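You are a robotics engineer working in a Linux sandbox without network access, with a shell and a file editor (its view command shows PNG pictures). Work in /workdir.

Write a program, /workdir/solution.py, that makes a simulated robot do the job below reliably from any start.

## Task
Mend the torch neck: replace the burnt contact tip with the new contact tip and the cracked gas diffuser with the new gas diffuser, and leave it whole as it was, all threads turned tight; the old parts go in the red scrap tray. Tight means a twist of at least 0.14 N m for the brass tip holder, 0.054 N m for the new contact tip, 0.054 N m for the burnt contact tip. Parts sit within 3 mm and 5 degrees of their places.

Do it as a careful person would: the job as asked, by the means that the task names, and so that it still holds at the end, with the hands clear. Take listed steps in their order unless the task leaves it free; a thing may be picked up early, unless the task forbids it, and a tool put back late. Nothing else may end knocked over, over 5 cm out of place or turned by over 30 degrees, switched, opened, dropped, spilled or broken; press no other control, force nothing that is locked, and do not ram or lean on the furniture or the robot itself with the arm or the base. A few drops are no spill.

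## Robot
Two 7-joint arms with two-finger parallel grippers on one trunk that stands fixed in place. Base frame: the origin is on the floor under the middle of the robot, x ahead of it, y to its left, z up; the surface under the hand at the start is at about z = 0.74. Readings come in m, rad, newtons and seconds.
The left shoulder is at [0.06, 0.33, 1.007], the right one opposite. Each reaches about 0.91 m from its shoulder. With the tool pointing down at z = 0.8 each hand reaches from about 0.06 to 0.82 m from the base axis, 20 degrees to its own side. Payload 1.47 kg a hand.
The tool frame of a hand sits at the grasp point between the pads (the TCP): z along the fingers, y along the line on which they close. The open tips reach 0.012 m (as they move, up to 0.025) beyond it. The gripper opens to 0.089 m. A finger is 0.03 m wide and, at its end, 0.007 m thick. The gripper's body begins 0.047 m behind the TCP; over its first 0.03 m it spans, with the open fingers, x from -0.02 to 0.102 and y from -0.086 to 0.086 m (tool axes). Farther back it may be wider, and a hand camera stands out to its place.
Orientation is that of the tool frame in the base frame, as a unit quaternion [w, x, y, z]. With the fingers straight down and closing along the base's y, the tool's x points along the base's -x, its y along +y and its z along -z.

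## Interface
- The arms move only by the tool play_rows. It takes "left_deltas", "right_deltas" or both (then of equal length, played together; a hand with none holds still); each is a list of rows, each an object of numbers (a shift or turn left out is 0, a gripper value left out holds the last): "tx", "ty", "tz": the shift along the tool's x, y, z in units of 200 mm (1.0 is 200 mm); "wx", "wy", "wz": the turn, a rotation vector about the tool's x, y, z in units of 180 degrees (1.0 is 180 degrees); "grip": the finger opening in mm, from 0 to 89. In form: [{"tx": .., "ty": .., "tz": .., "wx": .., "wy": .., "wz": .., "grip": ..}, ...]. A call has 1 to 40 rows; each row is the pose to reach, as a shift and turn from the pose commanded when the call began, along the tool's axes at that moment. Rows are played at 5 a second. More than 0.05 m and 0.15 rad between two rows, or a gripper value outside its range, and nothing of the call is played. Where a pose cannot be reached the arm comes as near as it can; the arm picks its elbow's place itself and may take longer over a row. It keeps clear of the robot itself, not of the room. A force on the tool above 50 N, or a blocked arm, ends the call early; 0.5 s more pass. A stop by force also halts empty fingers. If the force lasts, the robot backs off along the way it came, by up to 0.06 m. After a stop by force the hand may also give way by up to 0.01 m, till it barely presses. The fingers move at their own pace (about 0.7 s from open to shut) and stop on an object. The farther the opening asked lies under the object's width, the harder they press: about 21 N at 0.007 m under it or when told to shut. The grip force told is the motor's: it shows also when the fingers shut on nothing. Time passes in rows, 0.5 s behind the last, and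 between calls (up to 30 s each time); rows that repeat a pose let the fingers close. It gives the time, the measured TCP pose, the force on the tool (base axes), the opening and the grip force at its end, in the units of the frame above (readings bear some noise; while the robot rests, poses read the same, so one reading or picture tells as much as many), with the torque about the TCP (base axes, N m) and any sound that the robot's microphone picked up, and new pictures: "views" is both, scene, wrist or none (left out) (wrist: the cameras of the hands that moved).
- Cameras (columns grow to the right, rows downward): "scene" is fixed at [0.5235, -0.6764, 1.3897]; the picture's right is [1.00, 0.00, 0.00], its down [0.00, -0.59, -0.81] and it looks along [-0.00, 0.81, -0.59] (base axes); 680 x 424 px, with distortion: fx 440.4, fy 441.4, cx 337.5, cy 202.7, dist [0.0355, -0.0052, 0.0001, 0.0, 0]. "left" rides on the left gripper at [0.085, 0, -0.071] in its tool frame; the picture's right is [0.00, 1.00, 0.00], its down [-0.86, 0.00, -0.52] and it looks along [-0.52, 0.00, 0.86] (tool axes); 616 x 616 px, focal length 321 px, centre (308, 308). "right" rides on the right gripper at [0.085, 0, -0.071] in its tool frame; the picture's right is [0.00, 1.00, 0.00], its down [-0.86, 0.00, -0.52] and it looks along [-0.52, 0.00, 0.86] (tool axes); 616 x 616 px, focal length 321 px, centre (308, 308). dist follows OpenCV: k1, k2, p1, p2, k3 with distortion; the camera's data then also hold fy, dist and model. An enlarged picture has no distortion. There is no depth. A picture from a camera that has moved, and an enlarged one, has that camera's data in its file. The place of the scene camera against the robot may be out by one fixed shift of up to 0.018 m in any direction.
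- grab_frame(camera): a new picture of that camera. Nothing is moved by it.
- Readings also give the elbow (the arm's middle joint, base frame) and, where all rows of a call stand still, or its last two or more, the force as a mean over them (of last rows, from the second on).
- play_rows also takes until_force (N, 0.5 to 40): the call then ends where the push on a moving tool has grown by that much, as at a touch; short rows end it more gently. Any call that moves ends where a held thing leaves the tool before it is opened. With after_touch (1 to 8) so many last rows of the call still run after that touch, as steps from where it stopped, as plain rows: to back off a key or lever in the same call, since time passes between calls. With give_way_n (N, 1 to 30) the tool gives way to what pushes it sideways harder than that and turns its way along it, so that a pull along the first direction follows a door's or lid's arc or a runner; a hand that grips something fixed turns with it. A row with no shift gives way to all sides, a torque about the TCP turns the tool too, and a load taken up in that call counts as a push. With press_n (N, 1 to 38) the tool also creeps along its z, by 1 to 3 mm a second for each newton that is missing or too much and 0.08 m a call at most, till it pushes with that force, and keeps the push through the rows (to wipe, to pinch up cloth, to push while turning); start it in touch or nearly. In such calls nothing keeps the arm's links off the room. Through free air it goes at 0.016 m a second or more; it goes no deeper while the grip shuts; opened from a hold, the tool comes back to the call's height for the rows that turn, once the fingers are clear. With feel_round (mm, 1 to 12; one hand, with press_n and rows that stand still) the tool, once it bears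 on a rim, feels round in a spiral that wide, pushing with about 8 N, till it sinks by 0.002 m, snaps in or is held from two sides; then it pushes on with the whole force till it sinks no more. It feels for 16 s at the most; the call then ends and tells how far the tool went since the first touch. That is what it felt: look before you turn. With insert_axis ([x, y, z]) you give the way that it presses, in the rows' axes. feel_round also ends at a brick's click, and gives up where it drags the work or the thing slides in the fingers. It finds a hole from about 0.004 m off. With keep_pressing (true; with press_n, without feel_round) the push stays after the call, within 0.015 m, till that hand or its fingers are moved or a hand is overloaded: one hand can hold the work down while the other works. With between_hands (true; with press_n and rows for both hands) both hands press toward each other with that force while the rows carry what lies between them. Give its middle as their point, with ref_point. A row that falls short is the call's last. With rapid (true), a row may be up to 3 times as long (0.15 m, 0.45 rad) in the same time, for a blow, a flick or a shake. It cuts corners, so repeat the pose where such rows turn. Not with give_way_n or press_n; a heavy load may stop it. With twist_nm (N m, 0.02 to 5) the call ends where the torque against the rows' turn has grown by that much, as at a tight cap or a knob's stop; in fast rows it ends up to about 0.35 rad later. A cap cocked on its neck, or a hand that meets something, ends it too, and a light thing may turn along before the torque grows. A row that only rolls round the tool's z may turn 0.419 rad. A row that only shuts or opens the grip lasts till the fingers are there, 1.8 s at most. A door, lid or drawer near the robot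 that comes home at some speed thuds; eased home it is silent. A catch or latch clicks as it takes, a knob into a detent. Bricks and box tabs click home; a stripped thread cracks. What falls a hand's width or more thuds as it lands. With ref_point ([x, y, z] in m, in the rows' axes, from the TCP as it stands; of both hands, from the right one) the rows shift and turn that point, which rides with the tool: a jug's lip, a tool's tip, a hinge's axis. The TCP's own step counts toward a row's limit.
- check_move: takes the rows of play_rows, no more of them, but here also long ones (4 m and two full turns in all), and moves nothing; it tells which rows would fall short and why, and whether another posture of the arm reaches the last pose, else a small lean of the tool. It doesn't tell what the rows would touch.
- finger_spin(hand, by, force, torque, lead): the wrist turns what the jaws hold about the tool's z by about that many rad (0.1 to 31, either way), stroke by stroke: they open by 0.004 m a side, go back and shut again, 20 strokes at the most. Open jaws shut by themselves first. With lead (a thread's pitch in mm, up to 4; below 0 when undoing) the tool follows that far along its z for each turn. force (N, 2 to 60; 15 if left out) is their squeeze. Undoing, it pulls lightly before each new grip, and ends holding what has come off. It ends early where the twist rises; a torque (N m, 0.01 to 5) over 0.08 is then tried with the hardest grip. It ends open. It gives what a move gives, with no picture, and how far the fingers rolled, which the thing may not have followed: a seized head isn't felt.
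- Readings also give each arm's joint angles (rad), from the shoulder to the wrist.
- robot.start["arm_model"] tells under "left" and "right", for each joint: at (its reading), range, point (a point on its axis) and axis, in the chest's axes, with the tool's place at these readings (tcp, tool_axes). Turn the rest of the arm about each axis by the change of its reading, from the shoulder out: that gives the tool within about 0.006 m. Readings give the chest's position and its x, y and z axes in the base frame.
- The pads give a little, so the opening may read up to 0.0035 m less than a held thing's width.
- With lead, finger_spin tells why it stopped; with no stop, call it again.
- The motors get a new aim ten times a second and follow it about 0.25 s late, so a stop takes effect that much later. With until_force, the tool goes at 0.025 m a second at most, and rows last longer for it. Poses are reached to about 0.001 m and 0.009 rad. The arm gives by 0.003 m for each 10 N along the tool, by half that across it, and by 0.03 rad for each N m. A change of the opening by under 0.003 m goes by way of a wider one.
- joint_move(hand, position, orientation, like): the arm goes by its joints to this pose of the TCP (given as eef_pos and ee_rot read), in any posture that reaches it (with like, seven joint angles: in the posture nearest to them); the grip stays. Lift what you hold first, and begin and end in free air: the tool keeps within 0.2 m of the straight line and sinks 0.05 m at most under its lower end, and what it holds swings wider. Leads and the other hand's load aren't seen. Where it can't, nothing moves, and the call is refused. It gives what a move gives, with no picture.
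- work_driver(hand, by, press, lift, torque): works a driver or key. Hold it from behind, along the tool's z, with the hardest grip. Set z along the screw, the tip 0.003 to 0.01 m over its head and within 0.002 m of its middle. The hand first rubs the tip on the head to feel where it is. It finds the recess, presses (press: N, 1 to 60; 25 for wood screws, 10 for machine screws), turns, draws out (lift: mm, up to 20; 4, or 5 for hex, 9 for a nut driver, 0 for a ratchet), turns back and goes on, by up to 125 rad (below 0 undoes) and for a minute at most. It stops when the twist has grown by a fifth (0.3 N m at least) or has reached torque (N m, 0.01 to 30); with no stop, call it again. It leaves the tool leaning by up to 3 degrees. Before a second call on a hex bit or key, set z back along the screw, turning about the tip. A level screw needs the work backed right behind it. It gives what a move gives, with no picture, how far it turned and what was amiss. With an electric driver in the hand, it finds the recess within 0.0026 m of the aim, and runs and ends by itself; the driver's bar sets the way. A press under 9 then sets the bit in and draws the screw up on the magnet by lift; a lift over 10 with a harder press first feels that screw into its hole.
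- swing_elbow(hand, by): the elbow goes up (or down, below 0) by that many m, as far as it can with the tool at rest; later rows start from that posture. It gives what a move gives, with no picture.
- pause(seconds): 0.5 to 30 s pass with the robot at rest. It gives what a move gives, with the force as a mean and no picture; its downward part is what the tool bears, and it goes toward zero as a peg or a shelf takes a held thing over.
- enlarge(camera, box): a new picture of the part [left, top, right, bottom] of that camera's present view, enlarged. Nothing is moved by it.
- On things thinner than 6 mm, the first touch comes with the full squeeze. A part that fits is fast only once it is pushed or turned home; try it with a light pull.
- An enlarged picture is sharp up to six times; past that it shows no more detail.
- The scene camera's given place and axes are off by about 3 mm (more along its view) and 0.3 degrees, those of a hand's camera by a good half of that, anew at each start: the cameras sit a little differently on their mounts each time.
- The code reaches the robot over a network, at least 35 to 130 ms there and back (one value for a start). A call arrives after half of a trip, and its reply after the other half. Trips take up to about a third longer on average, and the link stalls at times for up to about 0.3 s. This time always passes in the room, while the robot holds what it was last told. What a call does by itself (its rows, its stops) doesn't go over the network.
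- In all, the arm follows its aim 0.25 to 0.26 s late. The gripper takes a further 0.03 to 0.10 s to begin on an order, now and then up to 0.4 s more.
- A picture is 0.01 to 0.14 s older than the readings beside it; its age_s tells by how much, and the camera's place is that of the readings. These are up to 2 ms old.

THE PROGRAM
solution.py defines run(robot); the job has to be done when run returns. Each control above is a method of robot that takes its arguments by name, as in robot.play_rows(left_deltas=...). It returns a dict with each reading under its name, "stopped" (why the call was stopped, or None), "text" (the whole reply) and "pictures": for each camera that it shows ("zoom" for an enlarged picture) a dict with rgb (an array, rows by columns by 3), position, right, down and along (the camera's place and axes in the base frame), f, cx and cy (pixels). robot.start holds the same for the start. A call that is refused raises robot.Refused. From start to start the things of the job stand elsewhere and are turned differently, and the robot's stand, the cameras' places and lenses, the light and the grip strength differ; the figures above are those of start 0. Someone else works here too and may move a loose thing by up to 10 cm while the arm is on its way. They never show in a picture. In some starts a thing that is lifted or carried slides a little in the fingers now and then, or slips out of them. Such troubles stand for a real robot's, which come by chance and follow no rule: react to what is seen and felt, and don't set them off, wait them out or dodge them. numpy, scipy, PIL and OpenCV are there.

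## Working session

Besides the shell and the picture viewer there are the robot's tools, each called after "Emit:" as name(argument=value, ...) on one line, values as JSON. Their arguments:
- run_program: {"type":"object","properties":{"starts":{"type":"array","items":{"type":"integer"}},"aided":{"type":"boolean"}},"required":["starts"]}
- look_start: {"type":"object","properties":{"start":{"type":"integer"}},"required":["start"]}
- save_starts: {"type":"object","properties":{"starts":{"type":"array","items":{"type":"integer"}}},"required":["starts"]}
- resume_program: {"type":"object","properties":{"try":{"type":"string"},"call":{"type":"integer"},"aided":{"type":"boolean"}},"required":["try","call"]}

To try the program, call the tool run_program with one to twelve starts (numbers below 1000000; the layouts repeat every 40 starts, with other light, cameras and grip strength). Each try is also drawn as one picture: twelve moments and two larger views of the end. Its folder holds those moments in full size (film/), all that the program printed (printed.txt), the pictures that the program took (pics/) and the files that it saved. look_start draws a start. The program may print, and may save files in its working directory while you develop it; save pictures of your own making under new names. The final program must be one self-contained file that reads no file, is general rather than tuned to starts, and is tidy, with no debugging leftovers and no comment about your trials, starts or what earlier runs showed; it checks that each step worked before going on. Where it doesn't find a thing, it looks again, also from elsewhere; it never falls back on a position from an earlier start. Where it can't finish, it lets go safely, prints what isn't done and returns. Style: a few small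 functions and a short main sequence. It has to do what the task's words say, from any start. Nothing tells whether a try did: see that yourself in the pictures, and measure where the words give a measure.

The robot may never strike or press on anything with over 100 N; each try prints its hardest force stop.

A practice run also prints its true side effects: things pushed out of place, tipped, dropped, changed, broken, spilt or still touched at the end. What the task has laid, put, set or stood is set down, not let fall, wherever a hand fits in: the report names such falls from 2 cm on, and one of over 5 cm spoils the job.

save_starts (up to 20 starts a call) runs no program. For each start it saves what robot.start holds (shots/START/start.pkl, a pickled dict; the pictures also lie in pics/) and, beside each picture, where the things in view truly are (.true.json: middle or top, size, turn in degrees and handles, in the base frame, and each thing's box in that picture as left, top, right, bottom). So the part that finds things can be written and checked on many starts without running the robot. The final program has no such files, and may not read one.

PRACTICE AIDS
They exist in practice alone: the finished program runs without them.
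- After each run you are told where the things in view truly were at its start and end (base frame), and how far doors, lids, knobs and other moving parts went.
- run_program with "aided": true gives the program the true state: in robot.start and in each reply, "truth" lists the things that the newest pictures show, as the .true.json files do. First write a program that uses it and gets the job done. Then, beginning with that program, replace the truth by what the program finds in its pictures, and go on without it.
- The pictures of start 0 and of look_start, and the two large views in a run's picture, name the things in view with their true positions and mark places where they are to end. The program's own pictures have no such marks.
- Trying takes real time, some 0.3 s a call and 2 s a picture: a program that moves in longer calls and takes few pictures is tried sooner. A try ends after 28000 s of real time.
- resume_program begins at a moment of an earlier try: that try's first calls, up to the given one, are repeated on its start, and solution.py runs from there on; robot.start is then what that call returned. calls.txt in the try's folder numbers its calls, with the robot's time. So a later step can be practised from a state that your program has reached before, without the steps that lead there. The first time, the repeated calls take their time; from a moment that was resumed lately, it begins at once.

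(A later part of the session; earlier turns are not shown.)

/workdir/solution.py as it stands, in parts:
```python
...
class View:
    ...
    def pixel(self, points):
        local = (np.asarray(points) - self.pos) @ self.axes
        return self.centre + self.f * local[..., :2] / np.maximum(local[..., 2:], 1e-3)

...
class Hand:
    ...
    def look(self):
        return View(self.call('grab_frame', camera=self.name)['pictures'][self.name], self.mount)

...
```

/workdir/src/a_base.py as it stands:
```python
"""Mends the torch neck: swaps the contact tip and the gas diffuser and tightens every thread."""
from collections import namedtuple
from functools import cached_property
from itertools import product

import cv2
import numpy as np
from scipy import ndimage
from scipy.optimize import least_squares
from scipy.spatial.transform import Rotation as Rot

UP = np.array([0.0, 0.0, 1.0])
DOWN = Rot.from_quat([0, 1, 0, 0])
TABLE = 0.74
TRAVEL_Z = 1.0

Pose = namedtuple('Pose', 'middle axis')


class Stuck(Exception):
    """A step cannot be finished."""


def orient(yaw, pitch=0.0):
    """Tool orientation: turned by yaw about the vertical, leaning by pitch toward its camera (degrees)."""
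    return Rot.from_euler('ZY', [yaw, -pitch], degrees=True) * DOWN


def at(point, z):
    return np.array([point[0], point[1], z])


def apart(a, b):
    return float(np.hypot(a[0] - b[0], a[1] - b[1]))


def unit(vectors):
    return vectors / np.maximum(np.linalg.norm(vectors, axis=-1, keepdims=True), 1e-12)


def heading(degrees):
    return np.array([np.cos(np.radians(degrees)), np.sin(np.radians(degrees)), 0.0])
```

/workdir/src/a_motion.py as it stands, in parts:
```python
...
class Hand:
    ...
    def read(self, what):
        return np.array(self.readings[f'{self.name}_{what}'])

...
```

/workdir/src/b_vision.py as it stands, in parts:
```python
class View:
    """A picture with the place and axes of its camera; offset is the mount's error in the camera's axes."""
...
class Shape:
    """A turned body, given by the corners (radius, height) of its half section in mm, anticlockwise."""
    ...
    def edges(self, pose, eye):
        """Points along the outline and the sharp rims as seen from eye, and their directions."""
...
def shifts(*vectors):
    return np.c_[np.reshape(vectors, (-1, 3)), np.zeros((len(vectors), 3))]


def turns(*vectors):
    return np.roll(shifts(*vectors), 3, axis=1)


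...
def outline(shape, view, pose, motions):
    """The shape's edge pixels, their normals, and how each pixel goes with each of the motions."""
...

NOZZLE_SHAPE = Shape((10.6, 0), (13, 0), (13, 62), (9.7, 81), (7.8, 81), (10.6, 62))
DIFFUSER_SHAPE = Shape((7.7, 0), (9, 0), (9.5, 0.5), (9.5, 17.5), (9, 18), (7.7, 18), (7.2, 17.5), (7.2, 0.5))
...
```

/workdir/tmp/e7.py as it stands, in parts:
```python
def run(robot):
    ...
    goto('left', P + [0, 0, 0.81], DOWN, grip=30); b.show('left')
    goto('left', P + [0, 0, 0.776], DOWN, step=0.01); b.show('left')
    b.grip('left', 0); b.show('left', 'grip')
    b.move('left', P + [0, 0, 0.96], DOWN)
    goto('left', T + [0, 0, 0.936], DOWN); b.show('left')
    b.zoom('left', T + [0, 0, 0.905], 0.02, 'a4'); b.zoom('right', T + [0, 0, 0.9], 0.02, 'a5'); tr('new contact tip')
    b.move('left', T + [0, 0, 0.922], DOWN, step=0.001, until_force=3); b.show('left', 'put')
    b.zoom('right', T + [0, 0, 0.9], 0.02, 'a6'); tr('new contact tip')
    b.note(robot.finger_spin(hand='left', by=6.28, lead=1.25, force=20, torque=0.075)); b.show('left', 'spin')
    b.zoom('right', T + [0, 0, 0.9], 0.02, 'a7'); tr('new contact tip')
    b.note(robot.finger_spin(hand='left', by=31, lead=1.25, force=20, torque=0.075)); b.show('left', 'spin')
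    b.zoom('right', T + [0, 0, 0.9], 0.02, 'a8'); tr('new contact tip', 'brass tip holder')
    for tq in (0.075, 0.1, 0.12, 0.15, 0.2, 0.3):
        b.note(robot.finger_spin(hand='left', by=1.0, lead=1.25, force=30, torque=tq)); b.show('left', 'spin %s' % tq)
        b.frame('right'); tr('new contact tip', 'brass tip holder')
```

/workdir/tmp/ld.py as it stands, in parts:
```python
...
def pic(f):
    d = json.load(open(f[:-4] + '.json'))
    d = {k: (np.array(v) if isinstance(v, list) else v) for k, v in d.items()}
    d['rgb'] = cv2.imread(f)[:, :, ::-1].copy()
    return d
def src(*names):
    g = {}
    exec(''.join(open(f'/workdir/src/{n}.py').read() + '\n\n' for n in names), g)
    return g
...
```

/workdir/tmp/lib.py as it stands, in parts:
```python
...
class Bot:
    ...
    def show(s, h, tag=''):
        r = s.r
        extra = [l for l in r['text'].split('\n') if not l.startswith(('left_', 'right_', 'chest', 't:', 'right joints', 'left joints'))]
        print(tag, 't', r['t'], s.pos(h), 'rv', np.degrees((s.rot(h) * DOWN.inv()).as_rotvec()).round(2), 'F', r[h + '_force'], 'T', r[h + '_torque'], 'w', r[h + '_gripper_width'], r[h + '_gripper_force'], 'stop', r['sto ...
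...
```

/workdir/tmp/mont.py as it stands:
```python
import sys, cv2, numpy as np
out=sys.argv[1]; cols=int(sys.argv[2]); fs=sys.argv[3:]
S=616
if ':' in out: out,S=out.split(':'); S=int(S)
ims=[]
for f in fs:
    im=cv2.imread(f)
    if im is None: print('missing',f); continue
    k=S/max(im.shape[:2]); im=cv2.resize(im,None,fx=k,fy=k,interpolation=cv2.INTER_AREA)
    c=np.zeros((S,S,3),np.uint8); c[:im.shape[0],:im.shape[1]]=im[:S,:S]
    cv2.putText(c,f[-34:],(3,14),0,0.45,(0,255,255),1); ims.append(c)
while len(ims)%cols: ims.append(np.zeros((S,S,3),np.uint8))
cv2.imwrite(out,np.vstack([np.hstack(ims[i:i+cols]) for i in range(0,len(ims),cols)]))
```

```bash
cd /workdir && python - <<'E'
import re
s=open('src/b_vision.py').read()
s=s[:s.index('NOZZLE_SHAPE =')]+'''NOZZLE_SHAPE = Shape((10.6, 0), (13.45, 0), (13.45, 59.5), (9.95, 80.8), (7.9, 80.8), (10.6, 59.5))
DIFFUSER_SHAPE = Shape((8.1, 0), (9.15, 0), (9.95, 0.8), (9.95, 17.7), (9.15, 18.5), (8.1, 18.5), (7.3, 17.7), (7.3, 0.8))
TIP_SHAPE = Shape((0.7, 0), (3, 0), (3.6, 0.7), (3.6, 7), (5.3, 7), (5.87, 7.6), (5.87, 25.6), (3.5, 32.7), (2.9, 33.2), (0.7, 33.2))
'''
open('src/b_vision.py','w').write(s)
E
cat > tmp/c1.py <<'E'
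import sys; sys.path.insert(0,'tmp')
from ld import *
globals().update(src('a_base','b_vision'))
D={}
ims=[]
for s in range(40):
    tr={}
    for c in ('left','right','scene'):
        for t in json.load(open(f'shots/{s}/pics/000_{c}.true.json'))['things']: tr[t['name']]=t
    for c in ('left','right'):
        v=View(pic(f'shots/{s}/pics/000_{c}.png'))
        vis={t['name']:t for t in json.load(open(f'shots/{s}/pics/000_{c}.true.json'))['things'] if 'box' in t}
        grey=np.median(v.rgb[100:350].reshape(-1,3),0); D.setdefault('grey',[]).append(grey)
        rel=v.rgb/grey
        for n,t in vis.items():
            l,tp,r,b=t['box']; box=rel[max(tp,0):b,max(l,0):r].reshape(-1,3)
            if len(box)<20 or b>365: continue
            if 'diffuser' in n: col=box[np.argsort(box.sum(1))[-max(3,len(box)//10):]].mean(0)
            elif 'tray' in n: col=np.median(box[np.argsort(box[:,0]/(box[:,1]+.01))[-len(box)//3:]],0)
            else: col=np.median(box[np.argsort(box[:,0]/(box[:,2]+.01))[-len(box)//5:]],0)
            D.setdefault(n,[]).append(col)
    T=np.array(tr['copper nozzle']['centre']) if 'copper nozzle' in tr else None
    if T is not None:
        for n in ('new contact tip','new gas diffuser','red scrap tray'):
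            if n in tr: D.setdefault('rel '+n,[]).append(np.array(tr[n]['centre'])-T)
for n,c in D.items():
    c=np.array(c)
    if n.startswith('rel'): print(n,len(c),c.min(0),c.max(0)); continue
    f=np.c_[c,c[:,0]/c[:,1],c[:,1]/c[:,2]]
    print(n,len(c),'\n',np.percentile(f,[0,5,50,95,100],axis=0).round(2))
E
python tmp/c1.py; python tmp/mont.py tmp/m1.png:460 4 runs/012_start{2,17,22,24,25,31}/pics/00[34]_*.png; grep -h -v '^left -90\|^left -180' runs/012_start*/printed.txt | grep -c False;  grep -h 'force' runs/012_start*/printed.txt | tr '\n' ' '
```

```text
grey 80 
 [[ 76.    89.    98.     0.82   0.86]
 [ 96.8  110.6  115.8    0.85   0.9 ]
 [114.5  130.5  142.     0.88   0.93]
 [135.05 155.   166.05   0.91   0.96]
 [159.   169.   179.     0.97   0.99]]
new gas diffuser 77 
 [[1.23 1.16 1.11 1.04 1.03]
 [1.33 1.24 1.18 1.05 1.04]
 [1.51 1.42 1.35 1.07 1.06]
 [1.81 1.67 1.58 1.09 1.07]
 [2.   1.82 1.71 1.11 1.08]]
new contact tip 74 
 [[0.58 0.35 0.21 1.58 1.52]
 [0.65 0.38 0.23 1.66 1.54]
 [0.74 0.43 0.26 1.72 1.64]
 [0.81 0.47 0.3  1.77 1.76]
 [0.87 0.52 0.33 1.8  1.79]]
rel new contact tip 40 [-0.195 -0.197 -0.133] [ 0.102  0.311 -0.123]
rel new gas diffuser 40 [-0.178 -0.115 -0.13 ] [ 0.101  0.341 -0.13 ]
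copper nozzle 19 
 [[0.7  0.37 0.25 1.58 1.44]
 [0.71 0.41 0.26 1.6  1.46]
 [0.75 0.45 0.3  1.67 1.5 ]
 [0.78 0.47 0.31 1.83 1.57]
 [0.79 0.48 0.32 1.91 1.61]]
burnt contact tip 24 
 [[ 0.09  0.01  0.    1.7   1.7 ]
 [ 0.11  0.02  0.    1.78  1.84]
 [ 0.2   0.08  0.02  2.42  3.56]
 [ 0.28  0.14  0.08  5.26   nan]
 [ 0.28  0.15  0.08 10.64   nan]]
red scrap tray 34 
 [[0.78 0.19 0.18 3.15 1.04]
 [0.81 0.2  0.19 3.53 1.05]
 [0.87 0.22 0.21 3.87 1.08]
 [0.95 0.27 0.25 4.14 1.11]
 [0.99 0.28 0.27 4.19 1.12]]
rel red scrap tray 17 [-0.148 -0.221 -0.127] [ 0.017 -0.009 -0.127]
2
grip force 17.2 0.0001 grip force 16.9 0.0 grip force 18.4 0.0 grip force 15.8 0.0 grip force 23.0 0.0 grip force 22.7 0.0002 grip force 19.4 0.0001 grip force 22.5 0.0 grip force 22.7 0.0 grip force 22.2 0.0 grip force 19.0 0.0 grip force 20.1 0.0 grip force 22.1 0.0002 grip force 21.8 0.0 grip force 21.9 0.0 grip force 22.4 0.0001 /workdir/tmp/c1.py:29: RuntimeWarning: divide by zero encountered in divide
  f=np.c_[c,c[:,0]/c[:,1],c[:,1]/c[:,2]]
numpy/lib/_function_base_impl.py:4671: RuntimeWarning: invalid value encountered in subtract
  diff_b_a = subtract(b, a)
```

View /workdir/tmp/m1.png

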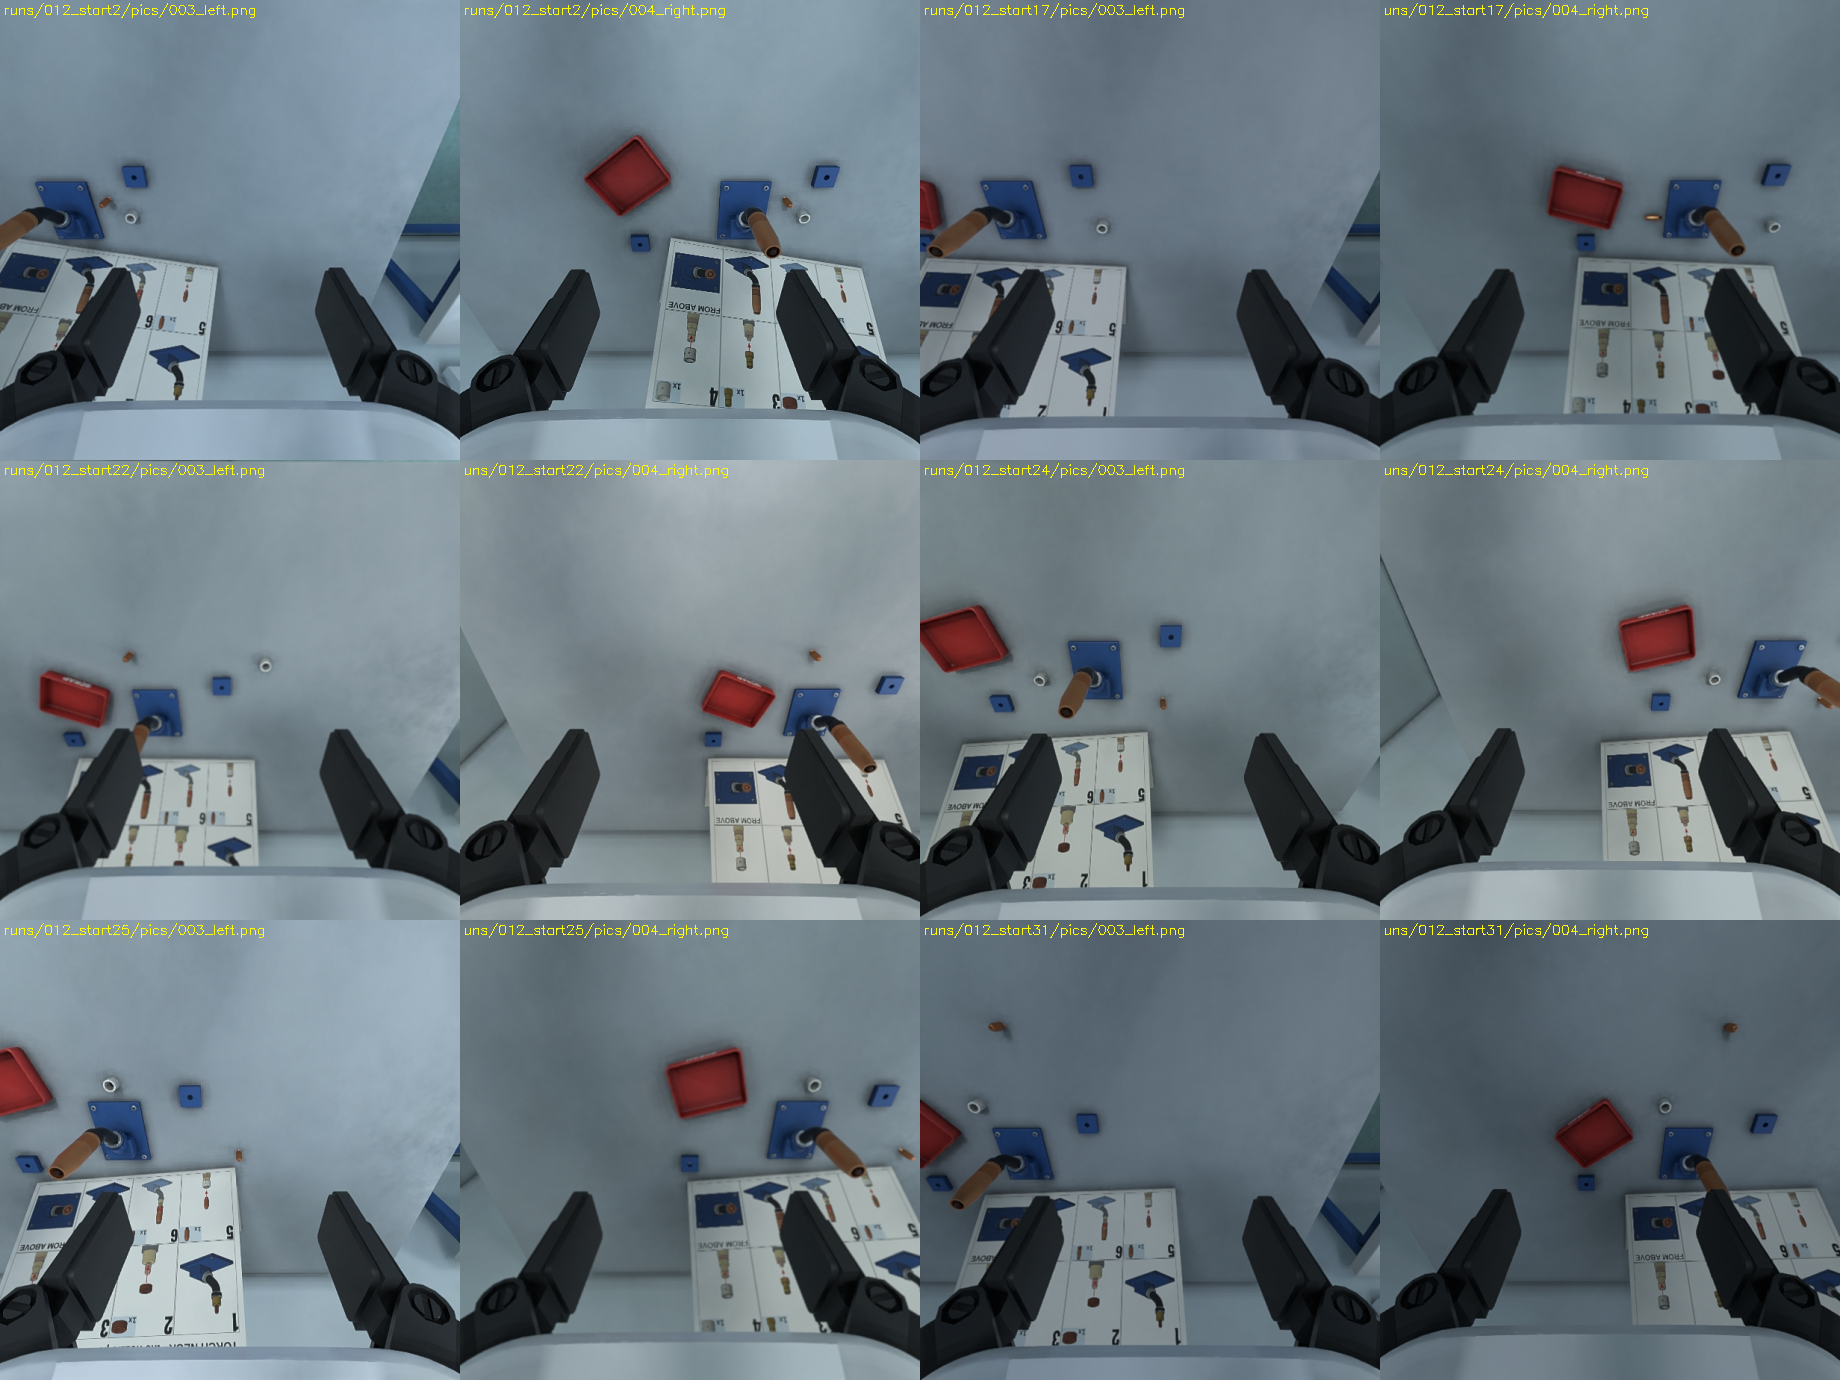

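```bash
cd /workdir && cat > tmp/c2.py <<'E'
import sys,pickle; sys.path.insert(0,'tmp')
from ld import *
from scipy.spatial.transform import Rotation as Rot
d=pickle.load(open('shots/0/start.pkl','rb')); m=d['arm_model']['left']
P=np.array(m['point']);A=np.array(m['axis'])
for q in (-.05,0,.1,.2,.3,.4,.5,.6):
    w=P[3]+Rot.from_rotvec(A[3]*(q-m['at'][3])).apply(P[4]-P[3]); print(q,round(np.linalg.norm(w-P[0]),4),end='; ')
print()
for s in range(40):
    tr={}
    for c in ('left','right','scene'):
        for t in json.load(open(f'shots/{s}/pics/000_{c}.true.json'))['things']: tr[t['name']]=t
    g=lambda n: np.array(tr[n].get('centre',tr[n].get('top')))[:2] if n in tr else np.full(2,np.nan)
    T=g('copper nozzle'); tray=g('red scrap tray') if 'red scrap tray' in tr else g('neck scrap tray')
    dd=lambda p:'%.2f/%.2f'%(np.hypot(p[0]-.06,p[1]-.33),np.hypot(p[0]-.06,p[1]+.33))
    print(s,T,dd(T),'tip',dd(g('new contact tip')),'%.3f'%np.linalg.norm(g('new contact tip')-T),'dif',dd(g('new gas diffuser')),'%.3f'%np.linalg.norm(g('new gas diffuser')-T),'tray',dd(tray),'%.3f'%np.linalg.norm(tray-T))
E
python tmp/c2.py; grep False runs/012_start*/printed.txt | grep -v 'left -90\|left -180'
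```

```text
-0.05 0.6327; 0 0.636; 0.1 0.6417; 0.2 0.6457; 0.3 0.6481; 0.4 0.6489; 0.5 0.6481; 0.6 0.6456; 
0 [0.595 0.   ] 0.63/0.63 tip 0.47/0.80 0.317 dif 0.51/0.61 0.126 tray 0.71/0.49 0.207
1 [0.545 0.05 ] 0.56/0.62 tip 0.47/0.59 0.093 dif 0.43/0.71 0.201 tray 0.68/0.54 0.184
2 [ 0.545 -0.1  ] 0.65/0.54 tip 0.61/0.58 0.077 dif 0.61/0.63 0.121 tray 0.78/0.45 0.207
3 [ 0.545 -0.05 ] 0.62/0.56 tip 0.71/0.42 0.210 dif 0.38/0.66 0.299 tray 0.76/0.50 0.206
4 [ 0.595 -0.1  ] 0.69/0.58 tip 0.67/0.48 0.101 dif 0.52/0.57 0.173 tray 0.83/0.54 0.206
5 [0.595 0.   ] 0.63/0.63 tip 0.55/0.79 0.241 dif 0.57/0.46 0.166 tray 0.76/0.58 0.187
6 [ 0.545 -0.05 ] 0.62/0.56 tip 0.76/0.60 0.144 dif 0.63/0.69 0.132 tray 0.68/0.40 0.204
7 [0.595 0.1  ] 0.58/0.69 tip 0.62/0.87 0.203 dif 0.56/0.80 0.149 tray 0.58/0.54 0.154
8 [ 0.545 -0.05 ] 0.62/0.56 tip 0.59/0.41 0.155 dif 0.47/0.52 0.145 tray 0.75/0.48 0.201
9 [0.645 0.05 ] 0.65/0.70 tip 0.71/0.64 0.124 dif 0.55/0.64 0.099 tray 0.65/0.54 0.172
10 [0.545 0.05 ] 0.56/0.62 tip 0.63/0.53 0.139 dif 0.37/0.69 0.244 tray 0.56/0.46 0.165
11 [ 0.545 -0.1  ] 0.65/0.54 tip 0.60/0.45 0.087 dif 0.53/0.69 0.243 tray 0.75/0.43 0.195
12 [ 0.545 -0.1  ] 0.65/0.54 tip 0.59/0.46 0.084 dif 0.39/0.54 0.265 tray 0.68/0.42 0.142
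13 [ 0.545 -0.1  ] 0.65/0.54 tip 0.57/0.67 0.196 dif 0.49/0.55 0.172 tray 0.80/0.49 0.208
14 [ 0.645 -0.05 ] 0.70/0.65 tip 0.58/0.63 0.123 dif 0.62/0.76 0.193 tray 0.67/0.55 0.102
15 [0.595 0.   ] 0.63/0.63 tip 0.53/0.74 0.206 dif 0.46/0.59 0.167 tray 0.54/0.53 0.115
16 [0.545 0.   ] 0.59/0.59 tip 0.40/0.70 0.267 dif 0.46/0.67 0.188 tray 0.65/0.45 0.180
17 [ 0.545 -0.05 ] 0.62/0.56 tip 0.70/0.57 0.084 dif 0.59/0.71 0.175 tray 0.76/0.50 0.196
18 [0.545 0.1  ] 0.54/0.65 tip 0.41/0.67 0.152 dif 0.63/0.62 0.124 tray 0.56/0.53 0.136
19 [ 0.595 -0.1  ] 0.69/0.58 tip 0.69/0.74 0.186 dif 0.59/0.72 0.226 tray 0.69/0.45 0.144
20 [0.595 0.1  ] 0.58/0.69 tip 0.46/0.62 0.125 dif 0.57/0.59 0.105 tray 0.62/0.52 0.205
21 [0.545 0.   ] 0.59/0.59 tip 0.57/0.65 0.080 dif 0.69/0.59 0.116 tray 0.56/0.44 0.149
22 [0.645 0.05 ] 0.65/0.70 tip 0.58/0.60 0.106 dif 0.51/0.78 0.231 tray 0.73/0.62 0.158
23 [0.545 0.05 ] 0.56/0.62 tip 0.65/0.63 0.091 dif 0.51/0.55 0.069 tray 0.66/0.47 0.219
24 [0.545 0.1  ] 0.54/0.65 tip 0.59/0.81 0.159 dif 0.63/0.62 0.116 tray 0.64/0.50 0.223
25 [0.545 0.   ] 0.59/0.59 tip 0.57/0.79 0.234 dif 0.54/0.54 0.056 tray 0.66/0.46 0.180
26 [0.645 0.05 ] 0.65/0.70 tip 0.46/0.73 0.242 dif 0.44/0.78 0.302 tray 0.60/0.57 0.125
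27 [ 0.545 -0.1  ] 0.65/0.54 tip 0.69/0.46 0.111 dif 0.51/0.73 0.303 tray 0.80/0.47 0.214
28 [0.645 0.1  ] 0.63/0.73 tip 0.59/0.59 0.141 dif 0.53/0.65 0.101 tray 0.69/0.65 0.144
29 [0.545 0.05 ] 0.56/0.62 tip 0.52/0.55 0.072 dif 0.47/0.76 0.219 tray 0.70/0.53 0.206
30 [0.595 0.   ] 0.63/0.63 tip 0.59/0.69 0.098 dif 0.67/0.78 0.157 tray 0.61/0.50 0.134
31 [ 0.595 -0.05 ] 0.66/0.60 tip 0.49/0.46 0.197 dif 0.64/0.52 0.088 tray 0.76/0.53 0.180
32 [ 0.545 -0.05 ] 0.62/0.56 tip 0.73/0.58 0.120 dif 0.61/0.69 0.150 tray 0.77/0.49 0.217
33 [ 0.645 -0.05 ] 0.70/0.65 tip 0.49/0.74 0.301 dif 0.70/0.58 0.078 tray 0.83/0.59 0.206
34 [0.595 0.   ] 0.63/0.63 tip 0.65/0.75 0.126 dif 0.56/0.87 0.342 tray 0.61/0.47 0.159
35 [0.595 0.   ] 0.63/0.63 tip 0.52/0.51 0.141 dif 0.64/0.75 0.137 tray 0.70/0.56 0.133
36 [0.545 0.   ] 0.59/0.59 tip 0.58/0.67 0.092 dif 0.44/0.52 0.154 tray 0.66/0.53 0.115
37 [0.545 0.05 ] 0.56/0.62 tip 0.44/0.80 0.290 dif 0.34/0.60 0.225 tray 0.68/0.48 0.223
38 [0.545 0.1  ] 0.54/0.65 tip 0.59/0.79 0.147 dif 0.49/0.87 0.293 tray 0.44/0.50 0.159
39 [ 0.545 -0.05 ] 0.62/0.56 tip 0.61/0.69 0.150 dif 0.43/0.58 0.201 tray 0.72/0.45 0.189
runs/012_start22/printed.txt:left -60 25 False [-0.0028  0.0007  0.0445] [-56.6858  25.6495] [-0.562  1.574  2.049  1.637 -1.58   1.602 -3.058] 36.0
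runs/012_start28/printed.txt:left -60 25 False [-0.0017 -0.0007  0.0446] [-53.6644  26.0093] [ 2.501 -1.67  -1.009  1.714 -1.637  1.688 -3.056] 35.2
```

```bash
cd /workdir && sed -i 's/^TRAVEL_Z = 1.0/TRAVEL_Z = 0.99/' src/a_base.py && python - <<'E'
s=open('src/a_base.py').read()
s=s.replace('''class Stuck(Exception):
    """A step cannot be finished."""
''','''class Stuck(Exception):
    """A step cannot be finished."""


class Retry(Exception):
    """Something went amiss that a fresh look and another go may mend."""
''')
open('src/a_base.py','w').write(s)
E
cat > src/c_hand.py <<'E'
class Part:
    """A loose part: the height of its foot on the torch, and of the fingertips over its foot when it is held."""

    def __init__(self, name, shape, colour, seat, hold):
        self.name, self.shape, self.colour, self.seat, self.hold = name, shape, colour, TABLE + seat, hold
        self.width = 2 * shape.radius
        self.pose = None
        self.on_torch = False


class Hand:
    """One arm with its gripper and camera."""

    def __init__(self, robot, name, readings):
        self.robot, self.name, self.readings = robot, name, readings
        self.side = 1 if name == 'left' else -1
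        self.shoulder = np.array(readings['chest position']) + readings['arm_model'][name]['point'][0]
        first = View(readings['pictures'][name])
        self.lens = (self.rot.inv().apply(first.pos - self.pos), self.rot.inv().as_matrix() @ first.axes, first)
        self.offset, self.calibrated, self.grey = np.zeros(3), False, None
        self.load, self.held = None, None

    def call(self, control, **arguments):
        reply = getattr(self.robot, control)(**arguments)
        self.readings.update({key: value for key, value in reply.items() if key != 'pictures'})
        trace(self, control, arguments, reply)  # DEBUG
        return reply

    def read(self, what):
        return np.array(self.readings[f'{self.name}_{what}'])

    @property
    def pos(self):
        return self.read('eef_pos')

    @property
    def rot(self):
        return Rot.from_quat(np.roll(self.read('ee_rot'), -1))

    @property
    def width(self):
        return float(self.read('gripper_width'))

    def bearing(self, point):
        return np.degrees(np.arctan2(point[1] - self.shoulder[1], point[0] - self.shoulder[0]))

    @property
    def angles(self):
        """Yaw, counted through the wrist's whole range, and pitch."""
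        _, across, along = self.rot.as_matrix().T
        yaw = np.degrees(np.arctan2(-across[0], across[1]))
        wound = self.bearing(self.pos) + self.side * (np.degrees(self.read('joint angles')[6]) + 180)
        return np.array([yaw + 360 * np.round((wound - yaw) / 360), np.degrees(np.arctan2(along @ heading(yaw), -along[2]))])

    def wind(self, yaw, point):
        """The same yaw within the wrist's range at that point, or None in the wrist's dead sector."""
        turn = self.side * (yaw - self.bearing(point)) % 360
        return self.bearing(point) + self.side * turn if 24 < turn < 325 else None

    def reaches(self, pos, rot):
        along = rot.apply(UP)
        wrist = pos - 0.247 * along - self.shoulder
        depth = wrist @ along
        stretch = np.hypot(depth, np.linalg.norm(wrist - depth * along) - 0.076)
        return 0.22 < stretch < 0.636 and wrist[0] > 0.1 and wrist[1] * self.side > -0.52

    def holds(self, part):
        return -0.0045 < self.width - part.width < 0.003

    def play(self, poses, grip=None, **options):
        """Play poses given in the base frame as rows; returns why they stopped, or None."""
        back, rows = self.rot.inv(), []
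        for pos, rot in poses:
            steps = np.r_[back.apply(pos - self.pos) / 0.2, (back * rot).as_rotvec() / np.pi]
            rows.append(dict(zip(('tx', 'ty', 'tz', 'wx', 'wy', 'wz'), steps.tolist())))
            if grip is not None:
                rows[-1]['grip'] = round(grip * 1000, 1)
        stopped = self.call('play_rows', **{f'{self.name}_deltas': rows}, **options)['stopped']
        if self.load and stopped and 'until_force' not in options:
            self.call('pause', seconds=0.8)
        if self.load and not self.holds(self.load):
            part, self.load = self.load, None
            part.pose = Pose(self.pos, UP)
            raise Retry(f'the {part.name} slipped out of the fingers')
        return stopped

    def glide(self, pos, angles=None, step=0.04, **options):
        """Go along a straight line, step m a row; returns why it stopped early, or None."""
        while True:
            here, now = self.pos, self.angles
            turn = np.zeros(2) if angles is None else angles - now
            count = int(max(np.linalg.norm(pos - here) / step, np.abs(turn).sum() / 7.5)) + 1
            shares = np.arange(1, min(count, 22) + 1) / count
            poses = [(here + s * (pos - here), self.rot if angles is None else orient(*(now + s * turn))) for s in shares]
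            stopped = self.play(poses, **options)
            progress = np.linalg.norm(self.pos - here) / step + np.abs(self.angles - now).sum() / 7.5
            if stopped or count <= 22 or progress < 8:
                return stopped

    def settle(self, pos, angles, within=0.001, **options):
        """Go to a pose through free air and correct until the reading agrees."""
        for _ in range(6):
            self.glide(pos, angles, **options)
            miss = np.linalg.norm((pos - self.pos) * [1, 1, 0.4])
            twist = (self.rot.inv() * orient(*angles)).magnitude()
            if miss < within and twist < 12 * within + 0.004:
                break
        if miss > 0.005 or twist > 0.06:
            raise Retry(f'the {self.name} hand did not get where it was sent')

    def clear_height(self):
        """The height at which the hand and its load pass over the torch."""
        hang = 0 if self.load is None else self.load.shape.length / 2 + self.held.middle[2]
        return max(TRAVEL_Z, TORCH_TOP + 0.012 + hang)

    def rise(self):
        if self.pos[2] < self.clear_height() - 0.005:
            self.glide(at(self.pos, self.clear_height()), step=0.025)

    def travel(self, pos, angles, **options):
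        """Rise and cross above everything on the table, to end over pos."""
        self.rise()
        self.settle(at(pos, max(pos[2], self.clear_height())), angles, within=0.002, **options)

    def lower(self, z, force=4, step=0.005):
        """Go straight down to z, or only until something is touched; tells whether something was."""
        return bool(self.glide(at(self.pos, z), step=step, until_force=force))

    def grip(self, width):
        self.play([(self.pos, self.rot)], grip=width)

    def seize(self, part, pose):
        self.grip(0)
        if not self.holds(part):
            self.grip(min(part.width + 0.016, 0.089))
            raise Retry(f'the fingers missed the {part.name}')
        self.load, self.held = part, self.to_tool(pose)

    def release(self):
        self.load.pose = self.to_base(self.held)
        self.load = None
        self.grip(self.width + 0.01)

    def to_tool(self, pose):
        return Pose(self.rot.inv().apply(pose.middle - self.pos), self.rot.inv().apply(pose.axis))

    def to_base(self, pose):
        return Pose(self.pos + self.rot.apply(pose.middle), self.rot.apply(pose.axis))

    def look(self):
        view = View(self.call('grab_frame', camera=self.name)['pictures'][self.name], self.offset)
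        if self.grey is None:
            self.grey = np.median(view.rgb[100:FINGER_ROW].reshape(-1, 3), axis=0)
        return view

    def zoom(self, point, radius):
        """An enlarged picture of the ball of that radius round a point."""
        place, axes, lens = self.lens
        local = (self.rot.inv().apply(point - self.pos) - place) @ axes - self.offset
        half = int(np.clip(lens.f * radius / local[2], 52, 300))
        u, v = np.clip(lens.centre + lens.f * local[:2] / local[2], half, len(lens.rgb) - half).astype(int).tolist()
        reply = self.call('enlarge', camera=self.name, box=[u - half, v - half, u + half, v + half])
        return View(reply['pictures']['zoom'], self.offset)

    def inspect(self):
        """Measure how the load sits between the fingers; tells whether it was made out."""
        shape, pose = self.load.shape, self.to_base(self.held)
        x, y, z = self.rot.as_matrix().T
        view = self.zoom(pose.middle, 0.55 * shape.length + 0.016)
        for scale in (1, 3):
            wide = np.vstack([shifts(0.005 * scale * x, 0.006 * scale * z, 0.0005 * y), turns(0.12 * scale * y)])
            found, support = fit(shape, view, pose, wide, turns(0.005 * np.cross(y, pose.axis)))
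            show('inspect', self, self.load, view, found, support)  # DEBUG
            if support > HELD_SUPPORT:
                self.held = self.to_tool(found)
                return True
        return False
E
cat > src/d_bench.py <<'E'
GRID = np.stack(np.meshgrid(np.arange(0.16, 0.92, CELL), np.arange(-0.56, 0.62, CELL), indexing='ij'), -1)


def colour_masks(rgb, grey):
    """Which pixels are copper, red, blue, white or dark, judged against the table's grey."""
    tone = cv2.GaussianBlur(rgb.astype(np.float32), (0, 0), 0.7) / grey + 0.01
    r, g, b = np.moveaxis(tone, 2, 0)
    around = cv2.medianBlur(rgb, 31)[..., 1] / grey[1]
    return {'copper': (r > 1.25 * g) & (g > 1.22 * b) & (r > 0.33) & (r < 2.6 * g),
            'red': (r > 2.2 * g) & (g < 1.3 * b) & (r > 0.3),
            'blue': (b > 2 * r) & (b > 1.3 * g) & (b > 0.25),
            'white': (g > 1.14 * around) & (g > 0.8) & (r < 1.25 * g) & (r > 0.97 * b),
            'dark': (tone.max(2) < 0.52) & (b < 1.6 * r) & (r < 2.2 * g)}


def has_colour(part, view, pose, grey):
    """Whether the picture shows the part's colour within its outline."""
    hull = cv2.convexHull(view.pixel(part.shape.edges(pose, view.pos)[0]).astype(np.int32))
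    inside = cv2.fillConvexPoly(np.zeros(view.rgb.shape[:2], np.uint8), hull, 1) > 0
    r, g, b = np.percentile(view.rgb[inside] / grey, 65, axis=0) if inside.any() else np.zeros(3)
    say(f'   colour {part.name} {r:.2f} {g:.2f} {b:.2f}')  # DEBUG
    return {'copper': r > 0.42 and r > 1.5 * b, 'white': b > 0.62 and r < 1.4 * b, 'dark': r < 0.62 and b < 0.55}[part.colour]


def from_above(view, mask, z):
    """A picture's mask as a map over GRID, for things at the level z."""
    pixels = view.pixel(np.dstack([GRID, np.full(GRID.shape[:2], z)])).astype(np.float32)
    return cv2.remap(mask.astype(np.uint8), pixels, None, cv2.INTER_NEAREST) > 0


def blobs(mask):
    """The points of each connected patch of a map."""
    labels, _ = ndimage.label(ndimage.binary_closing(mask), np.ones((3, 3)))
    return [GRID[box][labels[box] == i + 1] for i, box in enumerate(ndimage.find_objects(labels))]


def column(middle, radius, top):
    """Points on an upright cylinder that stands on the table."""
    ring = np.array([at(middle, 0) + radius * heading(a) for a in range(0, 360, 30)])
    return np.vstack([ring + z * UP for z in np.arange(top, TABLE, -0.012)])


def gripper_boxes(opening):
    """Boxes (lowest and highest corner, tool frame) that enclose the gripper."""
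    half, knuckle = opening / 2, 0.055 + 0.4 * opening
    finger = [((-0.015, half, 0.015), (0.015, half + 0.008, FINGERTIP)),
              ((-0.015, half, -0.012), (0.015, half + 0.014, 0.016)),
              ((-0.015, half, -0.028), (0.015, half + 0.021, -0.012))]
    body = [((-0.018, -knuckle, -0.075), (0.018, knuckle, -0.028)), ((-0.028, -0.052, -0.07), (0.034, 0.052, -0.045)),
            ((-0.038, -0.052, -0.15), (0.038, 0.052, -0.07)), ((-0.055, -0.018, -0.117), (0, 0.018, -0.08)),
            ((0.07, -0.017, -0.1), (0.108, 0.017, -0.065)), ((0, -0.012, -0.13), (0.08, 0.012, -0.08)),
            ((-0.045, -0.045, -0.3), (0.045, 0.045, -0.15))]
    return np.sort(np.vstack([finger, np.array(finger) * [1, -1, 1], body]), axis=1)


class Bench:
    """The two hands and what is known of the things on the table."""

    def __init__(self, robot):
        readings = dict(robot.start)
        self.hands = [Hand(robot, name, readings) for name in ('right', 'left')]
        self.hand = self.hands[0]
        self.nozzle = Part('nozzle', NOZZLE_SHAPE, 'copper', seat=0.0987, hold=0.026)
        self.old_tip = Part('burnt contact tip', TIP_SHAPE, 'dark', seat=0.147, hold=0.011)
        self.old_diffuser = Part('cracked gas diffuser', DIFFUSER_SHAPE, 'dark', seat=0.134, hold=0.004)
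        self.new_tip = Part('new contact tip', TIP_SHAPE, 'copper', seat=0.147, hold=0.011)
        self.new_diffuser = Part('new gas diffuser', DIFFUSER_SHAPE, 'white', seat=0.134, hold=0.004)
        self.parts = [self.nozzle, self.old_tip, self.old_diffuser, self.new_tip, self.new_diffuser]
        self.torch = self.tray = self.view = self.masks = None
        self.blue = np.zeros(GRID.shape[:2], bool)

    def park(self, hand):
        place = np.array([0.36, 0.43 * hand.side, 1.08])
        if np.linalg.norm(hand.pos - place) > 0.02:
            hand.travel(place, (60 * hand.side, 0))

    def use(self, hand):
        """Make room for this hand."""
        self.park(self.hands[hand is self.hands[0]])
        self.hand = hand
        return hand

    def look(self):
        """Take a picture with the working hand and note the blue things and the tray in it."""
        view = self.view = self.hand.look()
        clear = np.zeros(view.rgb.shape[:2], bool)
        clear[:FINGER_ROW - 70 * bool(self.hand.load)] = True
        self.masks = {name: mask & clear for name, mask in colour_masks(view.rgb, self.hand.grey).items()}
        seen = from_above(view, clear, BLOCK_TOP)
        self.blue[seen] = from_above(view, self.masks['blue'], BLOCK_TOP)[seen]
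        red = cv2.morphologyEx(self.masks['red'].astype(np.uint8), cv2.MORPH_CLOSE, np.ones((9, 9), np.uint8))
        red = from_above(view, red, TRAY_RIM) & from_above(view, red, TABLE + 0.008)
        patches = [patch for patch in blobs(red) if len(patch) * CELL ** 2 > 0.001]
        if patches:
            middle, size, turn = cv2.minAreaRect(np.vstack(patches).astype(np.float32) * 1000)
            say(f'   tray {np.round(middle)} {np.round(size)} {turn:.0f}')  # DEBUG
            if np.abs(np.sort(size)[::-1] / 1000 - TRAY_SIZE).max() < 0.014:
                self.tray = Pose(at(middle, 0) / 1000, heading(turn + 90 * (size[1] > size[0])))

    def scan(self):
        """Look over the table from one place after another."""
        for hand in sorted(self.hands, key=lambda hand: hand is not self.hand):
            for x, y, z, yaw in (0.47, 0.06, 1.15, 0), (0.5, 0.24, 1.13, 15), (0.34, 0.1, 1.15, 0), (0.56, 0.14, 1.07, 90):
                self.use(hand).travel(np.array([x, y * hand.side, z]), (yaw * hand.side, 0))
                self.look()
                yield

    def tray_margin(self, point):
        """How far a point lies inside the tray's outline."""
        if self.tray is None:
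            return -1
        away = at(point, 0) - self.tray.middle
        return (TRAY_SIZE / 2 - np.abs([away @ self.tray.axis, away @ np.cross(UP, self.tray.axis)])).min()

    def floor(self, point):
        """The height of what a part rests on at this point."""
        ahead, aside = (at(point, 0) - self.torch)[:2]
        on_plate = -0.03 < ahead < 0.085 and abs(aside) < 0.04
        return TABLE + (0.004 if self.tray_margin(point) > 0 else 0.006 * on_plate)

    def spot_torch(self):
        """Find the nozzle as an upright streak of copper in the latest picture."""
        levels = np.linspace(self.nozzle.seat + 0.008, TORCH_TOP - 0.008, 7)
        votes = ndimage.gaussian_filter(np.mean([from_above(self.view, self.masks['copper'], z) for z in levels], axis=0), 3)
        if votes.max() > 0.6:
            pose = self.seated(self.nozzle, GRID[np.unravel_index(votes.argmax(), votes.shape)])
            view = self.hand.zoom(pose.middle, 0.06)
            pose, support = fit(NOZZLE_SHAPE, view, pose, shifts(*np.diag([0.015, 0.015, 0.005])))
            show('torch', self.hand, self.nozzle, view, pose, support)  # DEBUG
            if support > SUPPORT:
                self.torch = at(pose.middle, 0)

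    def seated(self, part, place=None):
        """The pose of a part that is home on the torch."""
        return Pose(at(self.torch if place is None else place, part.seat + part.shape.length / 2), UP)

    def resting(self, part, place, axis):
        shape = part.shape
        return Pose(at(place, self.floor(place) + (shape.length / 2 if abs(axis[2]) > 0.5 else shape.radius)), axis)

    def examine(self, part, place, axes, spread):
        """The part's pose, if an enlarged picture shows it near that place with about one of these axes."""
        view = self.hand.zoom(self.resting(part, place, axes[0]).middle, 0.55 * part.shape.length + spread + 0.008)
        best, most = None, SUPPORT
        for axis in axes:
            wide = np.vstack([shifts(*np.eye(3)[:2] * spread), turns(0.2 * UP)][:1 + (abs(axis[2]) < 0.5)])
            pose, support = fit(part.shape, view, self.resting(part, place, axis), wide,
                                shifts(UP * (0.0003 if self.hand.calibrated else 0.003)))
            if support > most:
                best, most = pose, support
            if most > SUPPORT + 0.2:
                break
        show('examine', self.hand, part, view, best or pose, most if best else support)  # DEBUG
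        return best if best and has_colour(part, view, best, self.hand.grey) else None

    def spot(self, part):
        """Look for a loose part in the latest picture, the likeliest patches of its colour first."""
        shape, places = part.shape, []
        for patch in blobs(from_above(self.view, self.masks[part.colour], TABLE + 0.35 * shape.length + 0.004)):
            place = patch.mean(0)
            if 0.12 < len(patch) * CELL ** 2 / (part.width * shape.length) < 3 and place[0] < self.torch[0] + 0.22:
                places.append(place)
        expected = self.torch - [0.1, 0, 0] if part.pose is None else part.pose.middle
        places.sort(key=lambda place: apart(place, expected) + 4 * max(place[0] - self.torch[0] - 0.11, 0)
                    + 0.3 * (self.floor(place) > TABLE and part.colour != 'dark'))
        for place in places[:4]:
            pose = self.examine(part, place, [UP, *map(heading, range(0, 360, 20)), -UP], 0.008 + 0.15 * shape.length)
            if pose:
                part.pose = pose
                return True
        return False

    def find(self, part):
        if not any(self.spot(part) for _ in self.scan()):
            raise Stuck(f'the {part.name} is nowhere to be seen')

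    def obstacles(self, but=None):
        """Points on everything that stands on the table."""
        points = [column(self.torch, 0.014, TORCH_TOP), column(self.torch + [0.02, 0, 0], 0.014, TABLE + 0.08),
                  column(self.torch + [0.04, 0, 0], 0.02, TABLE + 0.05)]
        blue = GRID[::2, ::2][ndimage.binary_opening(self.blue)[::2, ::2]]
        points.append(np.c_[blue, np.full(len(blue), BLOCK_TOP)])
        if self.tray:
            sides = np.array([self.tray.axis, np.cross(UP, self.tray.axis)]) * TRAY_SIZE[:, None] / 2
            rim = np.array([(a, b)[::way] for a in np.linspace(-1, 1, 21) for b in (-1, 1) for way in (1, -1)]) @ sides
            points += [self.tray.middle + rim + z * UP for z in (TRAY_RIM, TRAY_RIM - 0.012)]
        for part in self.parts:
            if part.pose and part is not but and not part.on_torch:
                ends = [part.pose.middle + share * part.shape.length * part.pose.axis for share in (-0.4, 0, 0.4)]
                points += [column(end, part.shape.radius, max(end[2], TABLE) + part.shape.radius) for end in ends]
        return np.vstack(points)

    def clearance(self, tcp, rot, opening, obstacles):
        """The least gap that the gripper keeps, here and straight above; the leaflet leans away behind the work."""
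        boxes = gripper_boxes(opening)
        local = rot.inv().apply(obstacles[np.linalg.norm((obstacles - tcp)[:, :2], axis=1) < 0.25] - tcp)[:, None]
        gaps = np.linalg.norm(np.maximum(np.maximum(boxes[:, 0] - local, local - boxes[:, 1]), 0), axis=2)
        corners = tcp + rot.apply(np.array([corner for box in boxes for corner in product(*box.T)]))
        leaflet = max(self.torch[0] + 0.1, tcp[0] + 0.035) + 0.65 * (corners[:, 2] - TABLE) - corners[:, 0]
        return min(gaps.min(initial=1), leaflet.min(), corners[48:, 2].min() - TABLE)

    def plan(self, hands, options, opening, but):
        """The cheapest (hand, tcp, angles) among the options (cost, tcp, yaw, pitch) that is in reach and clear."""
        obstacles, best, least = self.obstacles(but), None, np.inf
        for hand, (cost, tcp, yaw, pitch) in product(hands, options):
            yaw = hand.wind(yaw, tcp)
            if yaw is None:
                continue
            cost += abs(yaw - hand.angles[0]) / 400 + 0.3 * (hand is not self.hand)
            rot = orient(yaw, pitch)
            if cost < least and hand.reaches(tcp, rot) and hand.reaches(at(tcp, TRAVEL_Z), rot):
                gap = self.clearance(tcp, rot, opening, obstacles)
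                cost += 100 * max(0.014 - gap, 0)
                if gap > 0.002 and cost < least:
                    best, least = (hand, tcp, (yaw, pitch)), cost
        return best

    def free_spots(self, part):
        """Places on the robot's side of the torch, the roomiest and nearest first."""
        obstacles = self.obstacles(part)
        spots = [self.torch + [x, y, 0] for x in np.arange(-0.24, -0.01, 0.02) for y in np.arange(-0.24, 0.25, 0.02)]
        room = [min(np.linalg.norm((obstacles - spot)[:, :2], axis=1).min(), 0.11) for spot in spots]
        merit = [r - 0.1 * apart(spot, self.hand.pos) - 0.1 * abs(spot[1]) for r, spot in zip(room, spots)]
        return [spots[i] for i in np.argsort(merit)[::-1] if room[i] > 0.04 and spots[i][0] > 0.34]

    def torch_hands(self):
        """The hands that can work upright over the torch."""
        return [hand for hand in self.hands if hand.reaches(at(self.torch, TRAVEL_Z), DOWN)]
E
cat > src/e_job.py <<'E'
def over_torch(bench, hand, turn=45, **options):
    """Bring a hand upright over the torch, its wrist wound by that many degrees from its stop."""
    angles = (hand.bearing(bench.torch) + hand.side * turn, 0)
    bench.use(hand).travel(bench.torch, angles, **options)
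    return angles


def calibrate(bench, hand):
    """Find the camera's mounting error, and the torch's exact place, from the nozzle seen from three sides."""
    seen, axes = [], []
    for turn in (215, 130, 45):
        angles = (hand.bearing(bench.torch) + hand.side * turn, 0)
        if not seen:
            over_torch(bench, hand, turn, grip=0.05)
        hand.settle(at(bench.torch, TORCH_TOP + 0.045), angles, within=0.002)
        pose = bench.seated(bench.nozzle)
        view = hand.zoom(pose.middle + 0.02 * UP, 0.036)
        pose, support = fit(NOZZLE_SHAPE, view, pose, shifts(*np.eye(3) * 0.012))
        show('calib', hand, bench.nozzle, view, pose, support)  # DEBUG
        if support < SUPPORT:
            raise Retry('the nozzle is not where it was seen')
        seen.append(pose.middle - [0, 0, bench.seated(bench.nozzle).middle[2]])
        axes.append(np.c_[np.eye(3)[:, :2], -view.axes])
    solution = np.linalg.lstsq(np.vstack(axes), np.hstack(seen), rcond=None)[0]
    miss = np.abs(np.vstack(axes) @ solution - np.hstack(seen)).max()
    say(f'calibrated {hand.name} torch {solution[:2]} offset {solution[2:] * 1000} miss {miss * 1000:.2f}')  # DEBUG
    if miss > 0.001:
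        raise Retry('the views of the nozzle disagree')
    bench.torch, hand.offset, hand.calibrated = at(solution, 0), hand.offset + solution[2:], True


def calibrate_afar(bench, hand):
    """Find the mounting error of a camera from one view of the nozzle, whose place is known."""
    toward = hand.bearing(bench.torch)
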